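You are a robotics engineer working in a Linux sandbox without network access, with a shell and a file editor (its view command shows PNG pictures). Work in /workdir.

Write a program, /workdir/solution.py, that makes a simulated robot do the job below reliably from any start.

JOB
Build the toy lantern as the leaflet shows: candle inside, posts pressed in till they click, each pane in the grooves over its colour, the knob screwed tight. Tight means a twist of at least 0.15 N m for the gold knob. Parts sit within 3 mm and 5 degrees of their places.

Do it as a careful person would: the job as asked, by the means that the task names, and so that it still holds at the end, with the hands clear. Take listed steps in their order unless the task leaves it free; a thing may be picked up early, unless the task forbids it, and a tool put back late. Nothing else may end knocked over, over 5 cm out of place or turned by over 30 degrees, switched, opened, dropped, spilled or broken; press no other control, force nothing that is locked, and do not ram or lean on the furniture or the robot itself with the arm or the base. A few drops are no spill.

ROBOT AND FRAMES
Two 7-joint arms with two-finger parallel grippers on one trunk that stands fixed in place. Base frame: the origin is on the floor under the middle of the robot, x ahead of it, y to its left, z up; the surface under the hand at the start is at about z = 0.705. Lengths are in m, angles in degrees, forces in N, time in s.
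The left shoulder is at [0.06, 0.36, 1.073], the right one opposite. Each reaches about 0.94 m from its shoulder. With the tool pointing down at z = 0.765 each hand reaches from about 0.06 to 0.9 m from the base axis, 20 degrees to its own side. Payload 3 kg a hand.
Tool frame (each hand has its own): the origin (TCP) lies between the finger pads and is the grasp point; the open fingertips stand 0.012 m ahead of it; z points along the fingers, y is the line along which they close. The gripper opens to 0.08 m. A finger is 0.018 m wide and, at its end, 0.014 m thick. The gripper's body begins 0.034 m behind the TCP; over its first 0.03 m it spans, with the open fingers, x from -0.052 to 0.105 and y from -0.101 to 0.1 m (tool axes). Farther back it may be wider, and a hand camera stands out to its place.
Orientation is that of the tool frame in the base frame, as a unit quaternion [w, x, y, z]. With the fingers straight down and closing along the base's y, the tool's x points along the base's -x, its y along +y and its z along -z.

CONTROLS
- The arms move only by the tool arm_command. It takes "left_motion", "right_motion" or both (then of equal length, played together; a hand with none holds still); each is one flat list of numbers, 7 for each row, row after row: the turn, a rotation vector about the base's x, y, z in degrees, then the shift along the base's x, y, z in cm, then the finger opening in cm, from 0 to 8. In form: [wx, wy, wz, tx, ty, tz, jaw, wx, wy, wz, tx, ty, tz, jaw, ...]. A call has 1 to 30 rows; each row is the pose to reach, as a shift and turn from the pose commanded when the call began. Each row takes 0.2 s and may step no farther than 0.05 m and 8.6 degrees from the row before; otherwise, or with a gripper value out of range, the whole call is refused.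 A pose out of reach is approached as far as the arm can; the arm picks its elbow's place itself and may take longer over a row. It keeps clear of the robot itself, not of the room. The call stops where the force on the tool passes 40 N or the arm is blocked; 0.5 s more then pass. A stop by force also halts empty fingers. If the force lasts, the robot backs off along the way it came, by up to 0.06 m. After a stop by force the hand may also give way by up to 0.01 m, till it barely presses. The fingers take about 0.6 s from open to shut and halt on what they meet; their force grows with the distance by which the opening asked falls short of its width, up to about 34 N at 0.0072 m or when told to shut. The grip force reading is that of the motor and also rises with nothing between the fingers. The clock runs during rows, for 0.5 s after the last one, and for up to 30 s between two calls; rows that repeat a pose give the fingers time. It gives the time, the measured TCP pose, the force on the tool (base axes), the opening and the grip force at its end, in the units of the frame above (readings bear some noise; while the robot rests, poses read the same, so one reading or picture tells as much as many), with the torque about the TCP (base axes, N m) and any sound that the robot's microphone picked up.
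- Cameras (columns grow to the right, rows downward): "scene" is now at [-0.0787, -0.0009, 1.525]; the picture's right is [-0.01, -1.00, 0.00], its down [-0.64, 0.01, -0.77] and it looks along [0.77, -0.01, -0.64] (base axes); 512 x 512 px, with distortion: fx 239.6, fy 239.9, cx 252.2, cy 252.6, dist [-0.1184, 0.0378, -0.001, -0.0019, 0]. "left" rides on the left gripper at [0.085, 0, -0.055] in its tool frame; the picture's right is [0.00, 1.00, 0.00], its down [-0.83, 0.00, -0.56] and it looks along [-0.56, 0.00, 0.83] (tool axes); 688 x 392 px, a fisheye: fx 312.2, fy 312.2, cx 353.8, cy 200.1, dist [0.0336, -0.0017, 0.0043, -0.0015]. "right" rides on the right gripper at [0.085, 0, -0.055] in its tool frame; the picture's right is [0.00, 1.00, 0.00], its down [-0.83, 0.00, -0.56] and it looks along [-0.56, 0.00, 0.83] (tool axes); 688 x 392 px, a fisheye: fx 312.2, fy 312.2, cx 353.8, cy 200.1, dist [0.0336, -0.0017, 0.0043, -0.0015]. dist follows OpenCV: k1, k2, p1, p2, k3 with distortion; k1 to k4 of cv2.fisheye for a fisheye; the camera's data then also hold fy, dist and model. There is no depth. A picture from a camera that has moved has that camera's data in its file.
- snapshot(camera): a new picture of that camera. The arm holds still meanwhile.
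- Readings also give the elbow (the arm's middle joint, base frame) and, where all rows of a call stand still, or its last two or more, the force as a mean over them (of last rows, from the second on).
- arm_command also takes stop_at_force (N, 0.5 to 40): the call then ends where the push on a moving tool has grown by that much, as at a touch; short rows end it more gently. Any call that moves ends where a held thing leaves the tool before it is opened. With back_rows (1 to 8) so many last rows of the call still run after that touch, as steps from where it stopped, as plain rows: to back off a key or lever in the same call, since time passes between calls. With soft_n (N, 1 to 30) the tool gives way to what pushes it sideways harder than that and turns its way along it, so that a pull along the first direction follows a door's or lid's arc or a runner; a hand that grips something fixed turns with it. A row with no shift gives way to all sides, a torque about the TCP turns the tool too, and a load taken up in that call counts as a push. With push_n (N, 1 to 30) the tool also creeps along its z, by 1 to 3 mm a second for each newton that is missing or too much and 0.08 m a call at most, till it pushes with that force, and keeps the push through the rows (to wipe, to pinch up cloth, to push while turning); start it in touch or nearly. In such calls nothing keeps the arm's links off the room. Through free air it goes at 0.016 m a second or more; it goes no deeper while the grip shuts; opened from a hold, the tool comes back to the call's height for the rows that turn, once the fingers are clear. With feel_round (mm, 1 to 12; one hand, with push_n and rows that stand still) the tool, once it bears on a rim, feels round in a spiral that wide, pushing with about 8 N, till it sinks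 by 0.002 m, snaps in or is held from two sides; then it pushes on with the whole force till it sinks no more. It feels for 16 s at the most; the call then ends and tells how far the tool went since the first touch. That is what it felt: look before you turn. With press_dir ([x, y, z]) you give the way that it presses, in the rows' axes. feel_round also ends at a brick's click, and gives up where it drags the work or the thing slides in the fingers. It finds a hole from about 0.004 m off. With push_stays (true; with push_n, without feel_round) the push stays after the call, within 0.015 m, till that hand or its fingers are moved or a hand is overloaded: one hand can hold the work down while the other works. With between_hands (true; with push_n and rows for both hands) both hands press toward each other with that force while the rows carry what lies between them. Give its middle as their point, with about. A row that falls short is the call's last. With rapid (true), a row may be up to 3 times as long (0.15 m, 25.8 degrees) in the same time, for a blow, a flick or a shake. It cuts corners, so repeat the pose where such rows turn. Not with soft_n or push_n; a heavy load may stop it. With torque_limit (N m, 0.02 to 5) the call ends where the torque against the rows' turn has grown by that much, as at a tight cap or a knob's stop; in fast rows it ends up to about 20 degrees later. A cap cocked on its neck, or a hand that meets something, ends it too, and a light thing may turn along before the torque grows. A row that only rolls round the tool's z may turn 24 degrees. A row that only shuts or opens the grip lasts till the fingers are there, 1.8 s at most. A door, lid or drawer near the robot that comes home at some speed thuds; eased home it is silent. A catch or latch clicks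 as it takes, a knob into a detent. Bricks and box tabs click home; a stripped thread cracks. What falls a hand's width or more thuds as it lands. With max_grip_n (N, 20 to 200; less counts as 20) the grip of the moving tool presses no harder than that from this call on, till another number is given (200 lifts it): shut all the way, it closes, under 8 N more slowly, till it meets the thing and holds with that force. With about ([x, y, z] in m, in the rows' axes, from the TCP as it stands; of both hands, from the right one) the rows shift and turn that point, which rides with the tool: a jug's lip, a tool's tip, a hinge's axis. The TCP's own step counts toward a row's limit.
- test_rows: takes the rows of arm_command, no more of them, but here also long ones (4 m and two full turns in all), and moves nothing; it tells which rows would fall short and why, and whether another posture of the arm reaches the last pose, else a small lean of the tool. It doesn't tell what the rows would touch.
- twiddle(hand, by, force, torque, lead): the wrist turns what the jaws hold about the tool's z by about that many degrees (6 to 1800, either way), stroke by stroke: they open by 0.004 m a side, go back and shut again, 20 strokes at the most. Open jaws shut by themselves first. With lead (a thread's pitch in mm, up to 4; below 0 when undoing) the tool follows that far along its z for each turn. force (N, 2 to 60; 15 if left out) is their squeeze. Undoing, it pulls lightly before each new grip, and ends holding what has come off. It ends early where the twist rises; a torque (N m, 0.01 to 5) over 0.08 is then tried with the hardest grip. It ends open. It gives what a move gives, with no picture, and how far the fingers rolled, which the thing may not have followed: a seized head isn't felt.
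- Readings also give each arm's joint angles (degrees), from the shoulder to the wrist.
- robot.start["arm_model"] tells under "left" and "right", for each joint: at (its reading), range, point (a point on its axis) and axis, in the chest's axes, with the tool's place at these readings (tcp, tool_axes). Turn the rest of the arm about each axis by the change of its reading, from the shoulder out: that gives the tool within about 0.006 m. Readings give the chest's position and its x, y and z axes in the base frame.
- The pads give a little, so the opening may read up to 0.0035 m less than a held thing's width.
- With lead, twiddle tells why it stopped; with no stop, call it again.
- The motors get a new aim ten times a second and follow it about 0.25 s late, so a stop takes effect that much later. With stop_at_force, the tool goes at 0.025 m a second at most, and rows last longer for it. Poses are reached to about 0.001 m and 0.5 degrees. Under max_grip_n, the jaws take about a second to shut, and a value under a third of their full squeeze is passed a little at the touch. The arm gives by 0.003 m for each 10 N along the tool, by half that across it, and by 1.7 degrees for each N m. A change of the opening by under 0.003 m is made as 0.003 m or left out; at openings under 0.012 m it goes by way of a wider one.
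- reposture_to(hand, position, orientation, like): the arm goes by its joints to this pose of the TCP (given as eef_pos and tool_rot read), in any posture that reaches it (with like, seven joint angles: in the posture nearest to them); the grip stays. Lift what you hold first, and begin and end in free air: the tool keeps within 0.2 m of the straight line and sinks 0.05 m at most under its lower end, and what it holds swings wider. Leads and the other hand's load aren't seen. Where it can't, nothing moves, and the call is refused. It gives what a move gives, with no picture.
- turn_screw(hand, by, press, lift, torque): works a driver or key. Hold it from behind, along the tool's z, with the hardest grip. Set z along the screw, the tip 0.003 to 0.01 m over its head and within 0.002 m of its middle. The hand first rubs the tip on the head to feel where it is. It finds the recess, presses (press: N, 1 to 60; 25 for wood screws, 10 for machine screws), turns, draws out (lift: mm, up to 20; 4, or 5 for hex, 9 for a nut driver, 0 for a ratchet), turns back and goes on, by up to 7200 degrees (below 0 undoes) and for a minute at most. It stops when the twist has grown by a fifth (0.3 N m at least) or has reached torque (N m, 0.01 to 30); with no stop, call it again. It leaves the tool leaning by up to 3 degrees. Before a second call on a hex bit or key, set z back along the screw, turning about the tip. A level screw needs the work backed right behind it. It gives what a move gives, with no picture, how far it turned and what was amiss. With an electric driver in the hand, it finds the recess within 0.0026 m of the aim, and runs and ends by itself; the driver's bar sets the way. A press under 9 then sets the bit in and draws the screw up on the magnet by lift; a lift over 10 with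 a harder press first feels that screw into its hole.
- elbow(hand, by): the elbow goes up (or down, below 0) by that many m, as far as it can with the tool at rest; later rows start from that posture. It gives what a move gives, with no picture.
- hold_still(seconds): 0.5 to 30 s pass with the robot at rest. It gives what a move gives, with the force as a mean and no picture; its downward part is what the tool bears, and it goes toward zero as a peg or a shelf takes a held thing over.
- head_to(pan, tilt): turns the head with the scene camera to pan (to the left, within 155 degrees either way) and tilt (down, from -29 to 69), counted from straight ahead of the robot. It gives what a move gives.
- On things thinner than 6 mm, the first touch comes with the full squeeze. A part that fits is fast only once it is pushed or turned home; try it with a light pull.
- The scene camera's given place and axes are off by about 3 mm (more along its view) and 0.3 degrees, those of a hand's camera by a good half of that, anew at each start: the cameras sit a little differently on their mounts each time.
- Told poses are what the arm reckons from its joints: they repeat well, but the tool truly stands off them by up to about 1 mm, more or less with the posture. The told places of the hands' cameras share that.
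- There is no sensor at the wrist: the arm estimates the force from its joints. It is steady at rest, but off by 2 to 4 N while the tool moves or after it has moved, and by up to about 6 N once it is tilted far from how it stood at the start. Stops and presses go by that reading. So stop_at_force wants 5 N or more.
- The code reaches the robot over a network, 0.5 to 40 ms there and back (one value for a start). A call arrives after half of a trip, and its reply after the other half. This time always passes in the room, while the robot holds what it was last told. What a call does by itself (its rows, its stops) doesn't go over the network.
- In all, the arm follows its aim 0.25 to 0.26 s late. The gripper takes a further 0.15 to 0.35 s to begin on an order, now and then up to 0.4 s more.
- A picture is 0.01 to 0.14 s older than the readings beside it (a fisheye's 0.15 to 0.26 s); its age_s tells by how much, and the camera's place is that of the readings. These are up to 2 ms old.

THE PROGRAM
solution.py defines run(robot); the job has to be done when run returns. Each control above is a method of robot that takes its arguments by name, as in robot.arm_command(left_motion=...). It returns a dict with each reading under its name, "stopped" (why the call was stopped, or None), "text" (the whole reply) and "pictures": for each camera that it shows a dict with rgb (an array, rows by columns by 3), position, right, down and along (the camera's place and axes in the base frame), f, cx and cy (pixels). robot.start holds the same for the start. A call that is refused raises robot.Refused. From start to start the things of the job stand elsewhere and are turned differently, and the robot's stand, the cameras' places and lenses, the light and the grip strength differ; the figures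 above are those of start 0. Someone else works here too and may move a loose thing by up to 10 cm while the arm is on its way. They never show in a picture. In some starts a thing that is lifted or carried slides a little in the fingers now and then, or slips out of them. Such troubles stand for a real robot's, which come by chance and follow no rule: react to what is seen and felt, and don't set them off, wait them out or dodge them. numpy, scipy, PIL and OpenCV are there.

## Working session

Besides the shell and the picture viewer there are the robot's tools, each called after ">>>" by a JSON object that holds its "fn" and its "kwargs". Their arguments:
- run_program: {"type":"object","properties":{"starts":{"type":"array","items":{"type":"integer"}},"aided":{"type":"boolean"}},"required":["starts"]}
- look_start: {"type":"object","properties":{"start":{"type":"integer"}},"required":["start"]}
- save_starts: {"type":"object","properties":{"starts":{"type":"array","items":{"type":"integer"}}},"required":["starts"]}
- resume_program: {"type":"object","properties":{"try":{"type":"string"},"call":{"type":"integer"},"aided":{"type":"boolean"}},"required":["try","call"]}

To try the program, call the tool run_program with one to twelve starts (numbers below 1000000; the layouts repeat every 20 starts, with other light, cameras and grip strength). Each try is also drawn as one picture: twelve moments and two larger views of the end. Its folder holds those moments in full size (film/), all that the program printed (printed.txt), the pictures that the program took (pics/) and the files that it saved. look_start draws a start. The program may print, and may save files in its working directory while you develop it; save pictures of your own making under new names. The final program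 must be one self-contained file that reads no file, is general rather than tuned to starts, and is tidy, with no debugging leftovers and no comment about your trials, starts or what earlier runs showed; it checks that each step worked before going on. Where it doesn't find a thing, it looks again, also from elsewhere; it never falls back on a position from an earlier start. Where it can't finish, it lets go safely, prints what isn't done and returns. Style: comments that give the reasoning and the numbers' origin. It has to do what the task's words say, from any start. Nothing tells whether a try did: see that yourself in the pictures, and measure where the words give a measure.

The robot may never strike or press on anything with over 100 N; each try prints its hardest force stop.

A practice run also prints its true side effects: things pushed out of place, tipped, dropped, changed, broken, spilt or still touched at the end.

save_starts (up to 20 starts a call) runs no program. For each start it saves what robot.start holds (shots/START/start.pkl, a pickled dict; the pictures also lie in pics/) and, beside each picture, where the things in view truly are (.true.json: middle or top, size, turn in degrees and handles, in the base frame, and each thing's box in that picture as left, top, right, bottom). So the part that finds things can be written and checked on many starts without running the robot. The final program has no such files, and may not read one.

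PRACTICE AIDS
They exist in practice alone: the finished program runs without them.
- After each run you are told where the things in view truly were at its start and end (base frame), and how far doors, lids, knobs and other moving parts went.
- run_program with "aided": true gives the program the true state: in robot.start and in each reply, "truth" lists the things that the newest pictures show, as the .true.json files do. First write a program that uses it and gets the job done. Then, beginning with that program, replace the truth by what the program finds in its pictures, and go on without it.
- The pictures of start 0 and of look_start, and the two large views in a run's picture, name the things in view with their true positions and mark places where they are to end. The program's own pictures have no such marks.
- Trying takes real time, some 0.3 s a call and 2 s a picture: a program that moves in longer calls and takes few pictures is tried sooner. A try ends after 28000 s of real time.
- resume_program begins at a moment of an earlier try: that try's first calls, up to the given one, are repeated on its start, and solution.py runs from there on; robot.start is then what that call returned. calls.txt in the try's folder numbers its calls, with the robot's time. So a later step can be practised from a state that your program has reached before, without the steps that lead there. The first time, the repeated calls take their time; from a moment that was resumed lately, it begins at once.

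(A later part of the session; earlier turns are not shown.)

```bash
cd /workdir && cat src/c_hand.py src/d_scene.py
```

```text
# ---------------------------------------------------------------- moving

class Slipped(Exception):
    """The part is no longer in the fingers of the hand that is named."""


class FellShort(Exception):
    """The arm could not get to where it was sent."""


# How far from the shoulder, seen from above, the wrist is at ease. Nearer, the elbow folds up to
# its stop (at 0.30 m) when the wrist passes shoulder height; at 0.79 m the arm is straight.
NEAREST, FARTHEST = 0.345, 0.765


class Hand:
    """One arm with its gripper and camera. Poses are the tool's, in the base frame."""

    def __init__(self, robot, name):
        self.robot, self.name = robot, name
        self.side = 1 if name == "left" else -1
        self.middle = -75 * self.side  # the yaw in the middle of the last joint's range
        self.mount = np.zeros(6)  # how the camera truly sits against its told place
        self.jaw = 0.08
        self.holds = None  # the part in the fingers
        self.grip = None  # its pose in the tool frame
        self.clicked = False  # whether a click was heard since this was last cleared
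        self.unreached = []  # poses that the arm fell short of
        self.twists = []  # every reading of the torque about the vertical
        self.take_in(robot.start)

    def take_in(self, reply):
        w, x, y, z = reply[self.name + "_tool_rot"]
        self.now = pose(reply[self.name + "_eef_pos"], Rotation.from_quat([x, y, z, w]).as_matrix())
        self.force = np.array(reply[self.name + "_ft_force"])
        self.twists.append(reply[self.name + "_torque"][2])
        self.width = reply[self.name + "_grip_width"]
        self.halted = bool(reply.get("stopped")) or "out of reach" in reply["text"]
        self.listen(reply)
        if self.holds and self.width < self.holds.width / 3:
            self.holds = None
            raise Slipped(self)

    def listen(self, reply):
        self.clicked |= "snap" in reply["text"] or "click" in reply["text"]

    def load(self):
        """The pieces of the part in the fingers, as (piece, pose)."""
        return placed(self.holds.kind.shape, self.now @ self.grip) if self.holds else []

    def yaw(self, tool):
        """The tool's turn about the vertical (0: camera toward the robot), without a jump
        within the last joint's range."""
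        closing = tool[:3, 1]
        return self.middle + wrap(np.degrees(np.arctan2(-closing[0], closing[1])) - self.middle)

    def outward(self, tool, shoulder=1):
        """From the own shoulder (-1: the other) to the wrist, 0.21 m behind the TCP, seen from above."""
        return (carry(tool, -0.21 * UP) - [0.06, 0.36 * self.side * shoulder, 0]) * [1, 1, 0]

    def eased(self, tool, least=NEAREST, most=FARTHEST):
        """The pose, shifted toward the shoulder or away from it as far as the arm needs."""
        outward = self.outward(tool)
        distance = np.linalg.norm(outward)
        return shifted(tool, unit(outward) * (np.clip(distance, least, most) - distance))

    def play(self, poses, **options):
        """One arm_command through these poses, a row each. Pushes go straight down."""
        if "push_n" in options and tilt_of(self.now) < 178:
            options["press_dir"] = [0, 0, -1]
        rows = []
        for each in poses:
            rows += [*turn_of(each[:3, :3] @ self.now[:3, :3].T),
                     *(100 * (each[:3, 3] - self.now[:3, 3])), 100 * self.jaw]
        motion = {self.name + "_motion": [round(float(value), 4) for value in rows]}
        self.take_in(self.robot.arm_command(**motion, **options))

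    def line(self, start, end, step):
        """Poses from start to end, at most step and 8 degrees apart: straight, but round the shoulder."""
        swing = self.yaw(end) - self.yaw(start)
        lean = turn_of((turn(z=swing) @ start[:3, :3]).T @ end[:3, :3])
        least = min(NEAREST, *np.linalg.norm([self.outward(start), self.outward(end)], axis=1))
        for count in itertools.count(int((abs(swing) + np.linalg.norm(lean)) / 8) + 1):
            poses = [pose(start[:3, 3] + s * (end - start)[:3, 3], turn(z=s * swing) @ start[:3, :3] @ turn(*(s * lean)))
                     for s in np.linspace(0, 1, count + 1)]
            poses = [self.eased(each, least, np.inf) for each in poses]
            if np.linalg.norm(np.diff(poses, axis=0)[:, :3, 3], axis=1).max() <= step or count > 100:
                return poses[1:]

    def go(self, *targets, step=0.04, rest=0, **options):
        """Through the targets, then so many rows at rest. Tells whether the tool got there."""
        poses = [each for start, end in zip((self.now, *targets), targets) for each in self.line(start, end, step)]
        poses += [targets[-1]] * rest
        # A call takes 30 rows, and its turns must stay well under 180 degrees.
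        for chunk in np.array_split(np.array(poses), (len(poses) + 19) // 20):
            self.play(chunk, **options)
            if self.halted:
                return False
        return True

    def rise(self, height, **options):
        return self.go(shifted(self.now, height * UP), step=8 * MM, **options)

    def sink(self, target, force=5, **options):
        """Down to the target, slowly, unless the tool touches something. Tells whether it got there."""
        return self.go(target, step=(2 if force <= 5 else 5) * MM, stop_at_force=force, **options)

    def roll(self, degrees, step=23, **options):
        """Turn about the vertical on the spot. Returns how far the tool really turned."""
        start, left = self.yaw(self.now), degrees
        while abs(left) > 0.5:
            part = np.clip(left, -25 * step, 25 * step).clip(-160, 160)
            shares = np.arange(1, np.ceil(abs(part) / step) + 1) / np.ceil(abs(part) / step)
            left -= part
            self.play([pose(self.now[:3, 3], turn(z=s * part) @ self.now[:3, :3]) for s in shares], **options)
            if self.halted:
                break
        return self.yaw(self.now) - start

    def set_jaw(self, opening):
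        self.jaw = opening
        self.play([self.now])

    def look(self):
        reply = self.robot.snapshot(camera=self.name)
        self.listen(reply)
        view = View(reply["pictures"][self.name], self.width, self.mount)
        self.now = view.tool  # told ten times finer than in the readings
        return view


def tool_at(position, yaw, lean=0):
    """The tool pointing down, or leaning about its closing line (above 0: away from its camera)."""
    return pose(position, turn(z=yaw) @ turn(y=lean) @ DOWN)


def at_height(tool, z):
    return shifted(tool, (z - tool[2, 3]) * UP)


def backed(tool, z):
    """The tool drawn back along its own axis to this height, so that it keeps its target in view."""
    return shifted(tool, tool[:3, 2] * (z - tool[2, 3]) / tool[2, 2])


def calibrate(hand, views, base):
    """Find how the hand's camera really sits, from views of the base with the tool turned.

    The cameras sit about 2 mm and 0.2 degrees off; the base lies level on the table."""
    edges = []
    for view in views:
        place, _ = fit(BASE.shape, base, [view], (10, 10, 5, 1, 1, 5))
        found = match_edges(view, BASE.shape, place, 2, ())
        edges.append(found[found[:, 7] > 0])
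    base = pose([*base[:2, 3], BASE_Z], turn(z=yaw_of(base)))

    def residuals(x):
        return np.concatenate([misses(view, each, base @ nudge(x[:6]), view.told @ nudge(x[6:]))
                               for view, each in zip(views, edges)])

    x = np.zeros(12)
    spread = np.array([10 * MM, 10 * MM, 0.7 * MM, 0.1, 0.1, 5, 2 * MM, 2 * MM, 2 * MM, 0.2, 0.2, 0.2])
    for scale in (5, 1, 0.5):
        x = robust_solve(residuals, x, spread, scale)
    hand.mount = x[6:]
    return base @ nudge(x[:6]), np.mean(np.abs(residuals(x)) < 1)


# ---------------------------------------------------------------- keeping clear

def hand_boxes(opening):
    """Gripper, its motor, camera, wrist and fingers as x, y and z ranges in mm (tool frame)."""
    boxes = [((-32, 32), (-102, 102), (-70, -34)), ((-54, -20), (-19, 19), (-85, -44)),
             ((30, 113), (-16, 16), (-85, -48)), ((-50, 50), (-50, 50), (-130, -110)),
             ((-88, 88), (-88, 88), (-190, -180))]
    for side in (-1, 1):
        y = opening / MM / 2
        boxes += [((-10, 10), (side * y, side * (y + 14)), (-10, 12)),
                  ((-12, 12), (side * y, side * (y + 27)), (-34, -10))]
    return boxes


@functools.cache
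def hand_points(opening):
    """Points 7 mm apart throughout those boxes."""
    return MM * np.concatenate([np.stack(np.meshgrid(*[np.linspace(a, b, int(abs(b - a) / 7) + 2) for a, b in each]),
                                         axis=-1).reshape(-1, 3) for each in hand_boxes(opening)])


class Relief:
    """How high things stand round a point of the table, in 2 mm cells."""

    def __init__(self, things, middle):
        self.corner = middle[:2] - 0.3
        self.heights = np.full((300, 300), TABLE_Z, np.float32)
        for piece, place in things:
            points = carry(place, piece.points)
            layer = np.zeros_like(self.heights)
            cv2.fillConvexPoly(layer, cv2.convexHull(self.cells(points)), points[:, 2].max())
            np.maximum(self.heights, layer, out=self.heights)
        self.grown = {}

    def cells(self, points):
        return ((points[:, :2] - self.corner) / (2 * MM)).round().astype(np.int32)

    def room(self, points):
        """How many mm (up to 16) the points may be off sideways and still clear everything."""
        columns, rows = self.cells(points).clip(0, 299).T
        for margin in (16, 10, 6, 2):
            if margin not in self.grown:
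                disc = cv2.getStructuringElement(cv2.MORPH_ELLIPSE, (margin + 1, margin + 1))
                self.grown[margin] = cv2.dilate(self.heights, disc)
            if (points[:, 2] > self.grown[margin][rows, columns] + 1.5 * MM).all():
                return margin
        return 0


def trouble(hand, tool, opening, relief, liked=None):
    """How awkward it is to sink to this pose from above, in degrees of wrist turn.

    Best is a pose with room round it, within easy reach, upright and near the yaw liked (else with
    the camera toward the robot)."""
    yaw = hand.yaw(tool)
    own, other = (np.linalg.norm(hand.outward(tool, shoulder)) for shoulder in (1, -1))
    crowding = {16: 0, 10: 60, 6: 160, 2: 400, 0: np.inf}[relief.room(carry(tool, hand_points(opening)))]
    strain = abs(yaw - (hand.middle / 3 if liked is None else liked)) + 1000 * (abs(yaw - hand.middle) > 150)
    reach = 25 * max(NEAREST - min(own, other), own - FARTHEST, 0) / MM
    failed = any(apart(tool, each) < 0.12 and np.linalg.norm(turn_of(each[:3, :3].T @ tool[:3, :3])) < 40
                 for each in hand.unreached)
    lean = 180 - tilt_of(tool)
    return crowding + strain + reach + 10 * lean + lean ** 2 / 20 + 2000 * failed


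# ---------------------------------------------------------------- what stands where

TABLE_AREA = ((0.20, 0.86), (-0.66, 0.70))


class Part:
    """A loose part. One that has fallen over lies with its own y upward."""

    def __init__(self, kind, place):
        self.kind, self.place = kind, place
        self.fallen = tilt_of(place) > 45
        self.handed_on = self.fallen and kind in (POST, *PANES)  # long enough for two hands
        self.by_edges = self.fallen and kind in PANES  # a flat pane offers nothing else
        self.width = 73 * MM if self.by_edges else kind.width
        self.opening = min(self.width + (10 if self.fallen else 18) * MM, 0.08)

    def heights(self):
        return carry(self.place, self.kind.points)[:, 2]

    def ways(self):
        """The tool's turn about the part's axis and its lean against it (degrees), and its height on it.

        A long part that lies is taken from above by its foot, the camera toward that end; a pane
        has the same print both ways up. A short one is taken at a slant, and put in at the slant
        that is left of 90 degrees."""
        if self.handed_on:
            ways = [(270, -lean, height * MM) for lean in (90, 105, 75) for height in (36, 26, 44, 16)
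                    if lean > 80 or height < 30]  # else the gripper would be in the other hand's way
            return ways + [(90, 180 + lean, self.kind.top - height) for _, lean, height in ways if self.by_edges]
        if self.fallen:
            return [(270, -lean, self.kind.grasp) for lean in range(35, 66, 5)]
        return [(yaw, lean, self.kind.grasp) for yaw in range(0, 360, self.kind.period or 15)
                for lean in (0, 15, -15, 30, -30, 45, -45) if abs(lean) < 45 or not self.kind.period]

    def grasp(self, yaw, lean, height):
        """The tool's pose on the part, raised where a finger's corner would hang too low.

        The steepest lean is for a part that touches a wall: the fingertips then stop 4 mm short."""
        aside = turn(z=yaw)[:, 0] * np.sign(lean) * 4 * MM * (abs(lean) == 45 and not self.fallen)
        tool = self.place @ tool_at(height * UP + aside, yaw, lean)
        lowest = carry(tool, MM * np.array([(-9, 0, 12), (9, 0, 12)]))[:, 2].min()
        floor = max(self.heights().min(), TABLE_Z) + 2 * MM if self.fallen else tool[2, 3] - 12 * MM
        return shifted(tool, max(floor - lowest, 0) * UP)


def upended(kind, place):
    """A post's or pane's pose with its ends changed over."""
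    return place @ kind.middle @ pose(rotation=turn(y=180)) @ inverse(kind.middle)


def slack(kind, place, shift, degrees):
    """A spread for fit. A standing part may be shifted and turned, and a pane leans in its rack;
    a fallen one may also lie across a rim or a rack."""
    if tilt_of(place) > 45:
        return shift, shift, shift, degrees, degrees, degrees * (kind in PANES) + degrees / 4 * (kind is POST)
    return shift, shift, 0.5, 2 * (kind in PANES), 0, degrees * (kind.period > 0)


def on_floor(kind, place):
    """Whether a part at this pose stands on the table, a tray or its rack; a pane leans by 4 degrees there."""
    return tilt_of(place) < 8 and min(abs(place[2, 3] - z) for z in kind.floors) < 5 * MM


def refine(kind, guess, views, others=()):
    """Fit a part on each floor that it may stand on, and keep the best.

    A post is so slim that its turn may be far off: where it fits badly, other turns are tried.
    A part that fits on no floor may have dropped onto something else."""
    spread, fits = slack(kind, guess, 8, 12), []
    if on_floor(kind, guess):
        for yaw in (0, -30, 30) if kind is POST else (0,):
            if not fits or fits[0][1] < 0.8:
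                fits += [fit(kind.shape, at_height(guess, z) @ pose(rotation=turn(z=yaw)), views, spread, others=others)
                         for z in kind.floors]
    best = max(fits, key=lambda each: each[1], default=(guess, 0))
    if best[1] < 0.6:
        spread = spread if tilt_of(guess) > 45 else (8, 8, 8, 5, 5, spread[5])
        for raised in (0, 15 * MM):
            place, share = fit(kind.shape, shifted(guess, raised * UP), views, spread, (16, 12, 6, 3, 2), others)
            if share > best[1] + 0.1:
                best = place, share
    return best


def stubs_fit(place, views):
    """How strong the edges are where a post at this pose has its bare wooden pin and tenon."""
    total = 0
    for view, piece in itertools.product(views, POST.shape[1:]):
        points, pixels, normal = outline(view, piece, place, 1.0)
        keep = view.within(pixels) & ~view.hidden(carry(place, points), [(POST.shape[0], place)], "black")
        colours = sample(view.rgb, pixels[:, None] + np.array([-1.2, 1.2])[:, None] * normal[:, None])
        total += np.linalg.norm(colours[:, 0] - colours[:, 1], axis=1)[keep].sum()
    return total


def showing(views, shape, place):
    """The views that have most of the shape in sight."""
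    corners = carry(place, np.concatenate([piece.points for piece in shape if piece.colour]))
    return [view for view in views
            if np.mean(view.within(view.project(corners)) & ~view.hidden(corners, ())) > 0.7]


def agreement(kind, place, views):
    """How well a part fits in the two views that suit it best.

    A true part fits in every view; the toys and the leaflet's drawings fit in one at most."""
    shares = sorted(fit(kind.shape, place, [view], slack(kind, place, 4, 6), (6, 3, 2))[1]
                    for view in showing(views, kind.shape, place))
    return np.mean([0.4, *shares][-2:])


def find(kind, views, lying):
    """Where a part of this shape seems to stand, or to lie, as (pose, how well it fits)."""
    if lying:
        rotations = [turn(z=yaw) @ turn(x=90) for yaw in range(0, 360, 10)]
        guesses = candidates(kind.shape, views, TABLE_AREA, TRAY_Z + kind.points[:, 1].max(), rotations, 20)
    else:
        rotations = [turn(z=yaw) for yaw in range(0, max(kind.period, 1), 10)]
        guesses = candidates(kind.shape, views, TABLE_AREA, np.mean(kind.floors), rotations, 20)
    results = []
    for guess, _ in guesses:
        seen = showing(views, kind.shape, guess)
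        if seen:
            place, _ = refine(kind, guess, seen)
            if lying and kind is POST:
                place = max(place, upended(kind, place), key=lambda each: stubs_fit(each, seen))
            # A fit that was free to lift and tilt the shape has to be the better for it.
            results.append((place, agreement(kind, place, seen) - 0.08 * (not on_floor(kind, place))))
    return results


def pane_kind(place, views):
    """A pane's colour is the one that covers most of it; the other is its print."""
    points = carry(place, MM * np.array([(x, 0, z) for x in range(-33, 34, 6) for z in range(30, 97, 6)]))
    red = sum((sample(view.mask("red"), view.project(points)[None])
               - sample(view.mask("yellow"), view.project(points)[None])).sum()
              for view in showing(views, RED_PANE.shape, place) or views)
    return RED_PANE if red > 0 else YELLOW_PANE


def row_pose(parts, along):
    """The pose on the table of a full row of four parts (60 mm apart) along the x or y axis."""
    if len(parts) == 4:
        points = np.array(sorted((part.place[:2, 3] for part in parts), key=lambda point: point[along]))
        if np.allclose(np.linalg.norm(np.diff(points, axis=0), axis=1), 0.06, atol=0.008):
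            x, y = points[-1] - points[0]
            return pose([*points.mean(axis=0), TABLE_Z], turn(z=np.degrees(np.arctan2(y, x)) - 90 * along))
    return None


class Scene:
    """The lantern as far as it is built, the loose parts and the trays."""

    def __init__(self):
        self.base = None
        self.todo, self.built = list(STEPS), []
        self.lantern = list(BASE.shape)  # in the base's own frame
        self.loose = []
        self.trays = {}
        self.first_views = []

    def next_step(self):
        """The leaflet's next step. The panes' order is free, so a fallen one waits till the rack is empty."""
        standing = [part.kind for part in self.loose if not part.fallen]
        if self.todo[0][0] in PANES:
            return next((step for step in self.todo if step[0] in PANES and step[0] in standing), self.todo[0])
        return self.todo[0]

    def add(self, kind, place):
        self.todo = [step for step in self.todo if step[1] is not place]
        self.built.append((kind, place))
        self.lantern += moved(kind.shape, place)

    def things(self, but=None):
        """Every piece that stands on the table, as (piece, pose)."""
        return [*placed(self.lantern, self.base), *sum(self.trays.values(), []),
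                *[each for part in self.loose if part is not but for each in placed(part.kind.shape, part.place)]]

    def top(self):
        if self.base is None:
            return RACK_Z + POST.top
        return max(carry(place, piece.points)[:, 2].max() for piece, place in self.things())

    def near(self, place, but=None):
        """The pieces close enough to hide a part at this place or to blend with it."""
        return [(piece, at) for piece, at in self.things(but)
                if np.linalg.norm(carry(at, piece.points.mean(axis=0))[:2] - place[:2, 3]) < 0.17]

    def find_lantern(self, views):
        """Look for the lantern all over the table: by its fields, or by its roof once that hides them."""
        roofed = ROOF in [kind for kind, _ in self.built]
        kind = Kind("lantern", moved(ROOF.shape, seat(0, 0, 100)), 90, BASE.floors) if roofed else BASE
        rotations = [turn(z=yaw) for yaw in range(0, kind.period, 10)]
        best = 0.5
        for guess, _ in candidates(kind.shape, views, TABLE_AREA, BASE_Z, rotations, 5):
            # Of the turns that look alike, the one nearest to the last keeps the seats' order.
            yaws = yaw_of(guess) + np.arange(0, 360, kind.period)
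            last = 0 if self.base is None else yaw_of(self.base)
            for yaw in sorted(yaws, key=lambda each: abs(wrap(each - last))):
                place, share = fit(self.lantern, pose(guess[:3, 3], turn(z=yaw)),
                                   showing(views, kind.shape, guess), (8, 8, 0.5, 0, 0, 8))
                if share > best + 0.02:
                    best, found = share, place
        if best > 0.5:
            self.base = found
        return best > 0.5

    def find_kind(self, kind, views):
        """As many parts of this shape as are still needed. Lying ones are sought where too few stand."""
        alike = PANES if kind in PANES else (kind,)
        count = sum(each in alike for each, _ in self.todo)
        built = [self.base @ place for each, place in self.built if each in alike]

        def best(results, least):
            places = []
            for place, share in sorted(results, key=lambda each: -each[1]):
                if share > least and all(apart(place @ kind.middle, other @ kind.middle) > 0.025 for other in places + built):
                    places.append(place)
            return places[:count]

        results = find(kind, views, lying=False)
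        # All parts stand at first, so what lay there then is a toy or a shadow. Roofs are too broad to topple.
        if len(best(results, 0.75)) < count and self.first_views and kind not in (ROOF, ROUND_ROOF):
            results += [(place, share) for place, share in find(kind, views, lying=True)
                        if share > 0.6 and agreement(kind, place, self.first_views) < 0.55]
        least = 0.62 if kind.period else 0.72  # a small round outline is easily matched by chance
        return [Part(pane_kind(place, views) if kind in PANES else kind, place) for place in best(results, least)]

    def find_parts(self, views):
        """Look for all parts that are not built in yet."""
        known = self.loose
        kinds = dict.fromkeys(RED_PANE if kind in PANES else kind for kind, _ in self.todo)
        self.loose = [part for kind in kinds for part in self.find_kind(kind, views)]
        self.first_views = self.first_views or views
        # Posts stand square in their rack, 60 mm apart: the row tells their turn better than each alone.
        posts = [part for part in self.loose if part.kind is POST and not part.fallen]
        for part, old in itertools.product(posts, known):
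            if old.kind is POST and not old.fallen and apart(part.place, old.place) < 8 * MM:
                part.place = pose(part.place[:3, 3], old.place[:3, :3])
        for one, other in sorted(itertools.combinations(posts, 2), key=lambda two: apart(two[0].place, two[1].place)):
            if abs(wrap(apart(one.place, other.place), 0.06)) < 5 * MM:
                x, y = (one.place - other.place)[:2, 3]
                for part in (one, other):
                    part.place = pose(part.place[:3, 3], turn(z=np.degrees(np.arctan2(y, x))))
        for along, kinds, shape in ((0, PANES, PANE_TRAY), (1, (POST,), POST_TRAY)):
            place = row_pose([part for part in self.loose if part.kind in kinds], along)
            if place is not None:
                self.trays[along] = placed(shape, place)
```

```bash
cd /workdir && sed -n 1,270p src/e_job.py
```

```text
# ---------------------------------------------------------------- the job

class GiveUp(Exception):
    """The job can't be finished; the message says why."""


SURVEY = ((0.46, 0.12), (0.66, 0.12), (0.66, 0.42), (0.46, 0.42))  # mirrored for the right hand
SURVEY_Z = 1.02  # over the leaflet, the tallest thing within reach
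PITCH, TURNS = 1.25 * MM, 6  # the knob's thread: 7.5 mm from where it takes to the seat
SETTLE = 3  # rows at rest before a picture, which is up to 0.26 s older than the readings
SLIDE = 25 * MM  # room kept under a carried part, which may have slid down in the fingers unseen


class Job:
    def __init__(self, robot):
        self.hands = [Hand(robot, "left"), Hand(robot, "right")]
        self.scene = Scene()
        self.turned = 0  # how far the knob has run down its thread, in degrees

    # ------------------------------------------------------------ getting about

    def cruise(self, hand, tool):
        """The TCP's height at which the hand, turned like this, and its part clear everything."""
        depth = 18 * MM - (hand_points(0.08) @ tool[2, :3]).min()
        if hand.holds:
            points = carry(hand.grip, hand.holds.kind.points)
            depth = max(depth, SLIDE + 5 * MM - (points @ tool[2, :3]).min())
        return self.scene.top() + depth

    def fly(self, hand, target, rest=0):
        """Up, across and down. An arm that falls short often gets on from where it stopped."""
        for _ in range(2):
            z = max(self.cruise(hand, hand.now), self.cruise(hand, target))
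            corners = [at_height(each, z) for each in (hand.now, target) if each[2, 3] < z - MM]
            if hand.go(*corners, target, rest=rest):
                return True
        hand.unreached.append(target)
        return False

    def park(self, hand, aside=0.42, height=SURVEY_Z):
        self.fly(hand, tool_at([0.46, aside * hand.side, height], 0, 15))

    def travel(self, hand, target, rest=SETTLE):
        """Fly to the target with the other hand out of the way."""
        other = self.hands[hand is self.hands[0]]
        aside = max(0.42, target[1, 3] * other.side + 0.32)
        if not other.holds and (other.now[1, 3] * other.side < aside - 0.04 or other.now[2, 3] < SURVEY_Z - 0.03):
            self.park(other, aside)
        if not self.fly(hand, target, rest):
            raise FellShort

    # ------------------------------------------------------------ looking

    def pictures(self, hand, tools):
        """A view from each of these poses that the hand can reach."""
        views = []
        for tool in tools:
            with contextlib.suppress(FellShort):
                self.travel(hand, tool)
                views.append(hand.look())
        return views

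    def survey(self, attempt=0):
        """Pictures of the whole table by every empty hand, as (hand, view), each attempt from other places."""
        ahead, aside = ((0, 0), (-0.04, -0.16), (0.06, -0.08))[attempt % 3]
        views = []
        for hand in self.hands[::-1]:
            if not hand.holds:
                hand.jaw = 0.08
                tools = [tool_at([x + ahead, (y + aside) * hand.side, SURVEY_Z], 0, 15) for x, y in SURVEY]
                views += [(hand, view) for view in self.pictures(hand, tools)]
        return views

    def find_lantern(self):
        """Survey the table, from other places if need be, till the lantern is found."""
        for attempt in range(3):
            views = self.survey(attempt)
            if self.scene.find_lantern([view for _, view in views]):
                return views
        raise GiveUp("the lantern's base is not to be seen")

    def look_again(self, attempt=0):
        views = [view for _, view in self.survey(attempt)]
        self.scene.find_lantern(views)
        self.scene.find_parts(views)

    def begin(self):
        """Find the base, measure on it how each camera sits, then find the parts."""
        views = self.find_lantern()
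        for hand in self.hands[::-1]:
            for _ in range(3):
                close = self.pictures(hand, [tool_at(self.scene.base[:3, 3] + 0.14 * UP, yaw * hand.side)
                                             for yaw in (0, 45, -45)])
                base, share = calibrate(hand, close, self.scene.base) if len(close) > 1 else (None, 0)
                if share > 0.7:
                    self.scene.base = base
                    break
                hand.mount = np.zeros(6)
                views = self.find_lantern()
            else:
                raise GiveUp("the cameras could not be checked on the base")
        for hand, view in views:
            view.set_mount(hand.mount)
        self.scene.find_parts([view for _, view in views])

    def see_lantern(self, view, shape, shift, others=()):
        """Update the lantern's pose from a picture. Tells whether it is there."""
        scene = self.scene
        guess = pose([*scene.base[:2, 3], BASE_Z], turn(z=yaw_of(scene.base)))
        base, share = fit(shape, guess, [view], (shift, shift, 1, 0.1, 0.1, shift / 2),
                          (12, 6, 3, 2) if shift > 2 else (4, 2), others)
        if share > 0.45:
            scene.base = base
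        return share > 0.45

    def see_grip(self, hand, view):
        """Check how the part lies in the fingers, held upright: its weight may have drawn it down the pads."""
        part, others = hand.holds, self.scene.near(hand.now)
        frame = pose(view.tool[:3, 3], turn(z=hand.yaw(view.tool)))  # y along the closing line, z up
        shape = moved(part.kind.shape, inverse(frame) @ view.tool @ hand.grip)
        if part.kind in PANES:  # seen edge on, it shows only how it leans sideways
            found, _ = fit(shape, frame, [view], (0.3, 0.2, 0.4, 0.3, 0.2, 0.5), (4, 2), others)
        else:
            spread = np.array([1.2, 0.4, 1, 0.3, 0.5, part.kind.period > 0])
            found, share = fit(shape, frame, [view], spread, (6, 3, 2), others)
            spread += [3, 0, 5, 0, 5, 0] if part.fallen else [0, 0, 5, 0, 0, 0]  # one that lay was carried askew
            slid, slid_share = fit(shape, frame, [view], spread, (24, 12, 6, 3, 2), others)
            if slid_share > share + 0.04:
                found = slid
        hand.grip = inverse(view.tool) @ found @ inverse(frame) @ view.tool @ hand.grip

    # ------------------------------------------------------------ picking

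    def fetch(self, kind, place):
        """Take a part of this kind out of its rack or off the table, and return the hand that holds it."""
        for attempt in range(7):
            part, hand, way = self.choose_grasp([part for part in self.scene.loose if part.kind is kind], place)
            try:
                if part and self.sight(hand, part, way) and self.grip(hand, part, way):
                    self.scene.loose.remove(part)
                    hand.rise(24 * MM)
                    holder = self.hand_on(hand, place) if part.handed_on else hand
                    if holder:
                        return holder
                    self.put_back(hand)
            except FellShort:
                hand.unreached.append(part.grasp(*way))
                continue
            self.look_again(attempt)
        raise GiveUp(f"no {kind.name} could be found and picked up")

    def choose_seat(self, hand, part, grip, place, relief):
        """Of the part's turns that look alike in its place, the one easiest for the hand, after its trouble."""
        liked = hand.middle + 110 if part.kind is KNOB else None  # with room for a first stroke
        seats = [place @ pose(rotation=turn(z=yaw)) for yaw in range(0, 360, part.kind.period or 15)]
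        tools = [shifted(self.scene.base @ each @ inverse(grip), part.kind.short * UP) for each in seats]
        return min(((trouble(hand, tool, part.opening, relief, liked), each) for tool, each in zip(tools, seats)),
                   key=lambda each: each[0])

    def choose_grasp(self, parts, place):
        """The part, the empty hand and the way of taking it that are easiest, both where it is and where it goes.

        All three are None if there is no room for the fingers round any of the parts."""
        at_lantern, seat_trouble = Relief(self.scene.things(), self.scene.base[:3, 3]), {}
        busy = [(box(None, *each), hand.now) for hand in self.hands if hand.holds for each in hand_boxes(hand.width)]
        choices = [(np.inf, None, None, None)]
        for part in parts:
            relief = Relief(self.scene.things(but=part) + busy, part.place[:3, 3])
            for hand, way in itertools.product([hand for hand in self.hands if not hand.holds], part.ways()):
                tool, alike = part.grasp(*way), (hand, part.fallen, way[1])
                if alike not in seat_trouble:
                    grip = inverse(tool) @ part.place
                    seat_trouble[alike] = 0 if part.handed_on else self.choose_seat(hand, part, grip, place, at_lantern)[0]
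                # Each hand keeps to its own side, and leaves to the other what that can reach too.
                inward = -hand.side * tool[1, 3]
                choices.append((trouble(hand, tool, part.opening, relief) + seat_trouble[alike]
                                + 200 * (inward > 0.03) + 100 * inward, part, hand, way))
        return min(choices, key=lambda each: each[0])[1:]

    def sight(self, hand, part, way):
        """Look at the part from aside, then from just over it till two looks agree. False if it is gone."""
        kind, tool = part.kind, part.grasp(*way)
        hand.jaw = part.opening
        if kind is not POST or part.fallen:  # a standing post shows its turn best face on
            tool = pose(tool[:3, 3], turn(z=np.copysign(35, hand.middle - hand.yaw(tool))) @ tool[:3, :3])
        self.travel(hand, hand.eased(backed(tool, self.cruise(hand, tool) + 15 * MM)))
        views = []
        for _ in range(4):
            before, others = part.place, self.scene.near(part.place, but=part)
            views = [*views[-1:], hand.look()]
            part.place, _ = refine(kind, before, views, others)
            if fit(kind.shape, part.place, views[-1:], slack(kind, part.place, 0.7, 1), (3, 2), others)[1] < 0.5:
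                return False
            change = inverse(before) @ part.place
            if len(views) > 1 and np.linalg.norm(change[:3, 3]) < 5.5 * MM and np.linalg.norm(turn_of(change[:3, :3])) < 6:
                return True
            over = at_height(part.grasp(*way), part.heights().max() + 27 * MM)  # fingertips clear of it
            if not (hand.go(at_height(over, max(hand.now[2, 3], over[2, 3]))) and hand.sink(over, 12, rest=SETTLE)):
                raise FellShort
        return False

    def grip(self, hand, part, way):
        """Sink onto the part under the hand and shut the fingers. False if they miss it."""
        grasp = part.grasp(*way)
        hand.go(at_height(grasp, hand.now[2, 3] - 5 * MM), rest=1)
        hand.sink(shifted(grasp, -5 * MM * part.by_edges * UP), 8, rest=1)  # for a flat pane, down to the table
        if hand.now[2, 3] > grasp[2, 3] + 3 * MM:
            return False
        hand.set_jaw(0)
        if abs(hand.width - part.width) > 3 * MM:
            hand.set_jaw(part.opening)
            return False
        # The pads centre the part between them and turn its flats their way.
        held = inverse(hand.now) @ part.place
        nominal = inverse(grasp) @ part.place
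        swing = turn_of(held[:3, :3] @ nominal[:3, :3].T)[1]
        slide = (held @ inverse(nominal))[:3, 3] * [1, 0, 1]
        hand.holds, hand.grip = part, pose(slide, turn(y=swing)) @ nominal
        return True

    def hand_on(self, giver, place):
        """Hold a part that lay upright before the robot, and take it from above with the other hand.

        Returns that hand, or None if it didn't get the part."""
        kind, lay = giver.holds.kind, giver.holds.place
        if giver.grip[0, 2] > 0:  # a pane's end that is nearer the camera becomes its foot
            giver.grip, giver.holds.place = upended(kind, giver.grip), upended(kind, lay)
        level = pose([0.55, 0, 0], giver.grip[:3, :3].T)  # both arms reach there with room at their joints
        level = pose(level[:3, 3], turn(z=-110 * giver.side - giver.yaw(level)) @ level[:3, :3])
        with contextlib.suppress(FellShort):
            self.travel(giver, at_height(level, self.cruise(giver, level)))
            part, taker, way = self.choose_grasp([Part(kind, giver.now @ giver.grip)], place)
            if not part:
                return None
            taker.jaw = part.opening
            over = at_height(part.grasp(*way), part.heights().max() + 32 * MM)
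            aside = pose(over[:3, 3] + 30 * MM * UP, turn(z=-30 * taker.side * (kind in PANES)) @ over[:3, :3])
            self.park(taker, height=aside[2, 3])
            views = self.pictures(taker, [aside, over])
            # The giver's pads hold it square, but it may have swung or slid between them.
            part.place, share = fit(kind.shape, part.place, views, (1, 3, 3, 3, 0.3, 0.3),
                                    others=placed(fingers(giver.width), giver.now))
            if len(views) == 2 and share > 0.4 and self.grip(taker, part, way):
                opening, giver.holds = giver.holds.opening, None
                giver.set_jaw(opening)
                giver.go(giver.now @ pose(-0.08 * UP), step=0.02)
                part.place = pose([*(lay @ kind.middle)[:2, 3], TABLE_Z - kind.points[:, 2].min()], part.place[:3, :3])
                return taker
            taker.rise(0.06)
        return None

    def put_back(self, hand):
        """Set the part down where it was taken, so that it stands straight again."""
        part, tool = hand.holds, hand.holds.place @ inverse(hand.grip)
        self.travel(hand, shifted(tool, (SLIDE + 20 * MM) * UP))
        hand.sink(shifted(tool, -2 * MM * UP), 8)
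        self.let_go(hand)
        self.scene.loose.append(part)

    def let_go(self, hand):
        """Open in two steps, so as not to flick the part, and draw the fingers off it."""
        part, hand.holds = hand.holds, None
        hand.set_jaw(min(hand.width + 5 * MM, 0.08))
        hand.set_jaw(part.opening)
        hand.rise(max(part.kind.top - part.kind.grasp, 0) + 22 * MM, rest=SETTLE)

    # ------------------------------------------------------------ putting in
```

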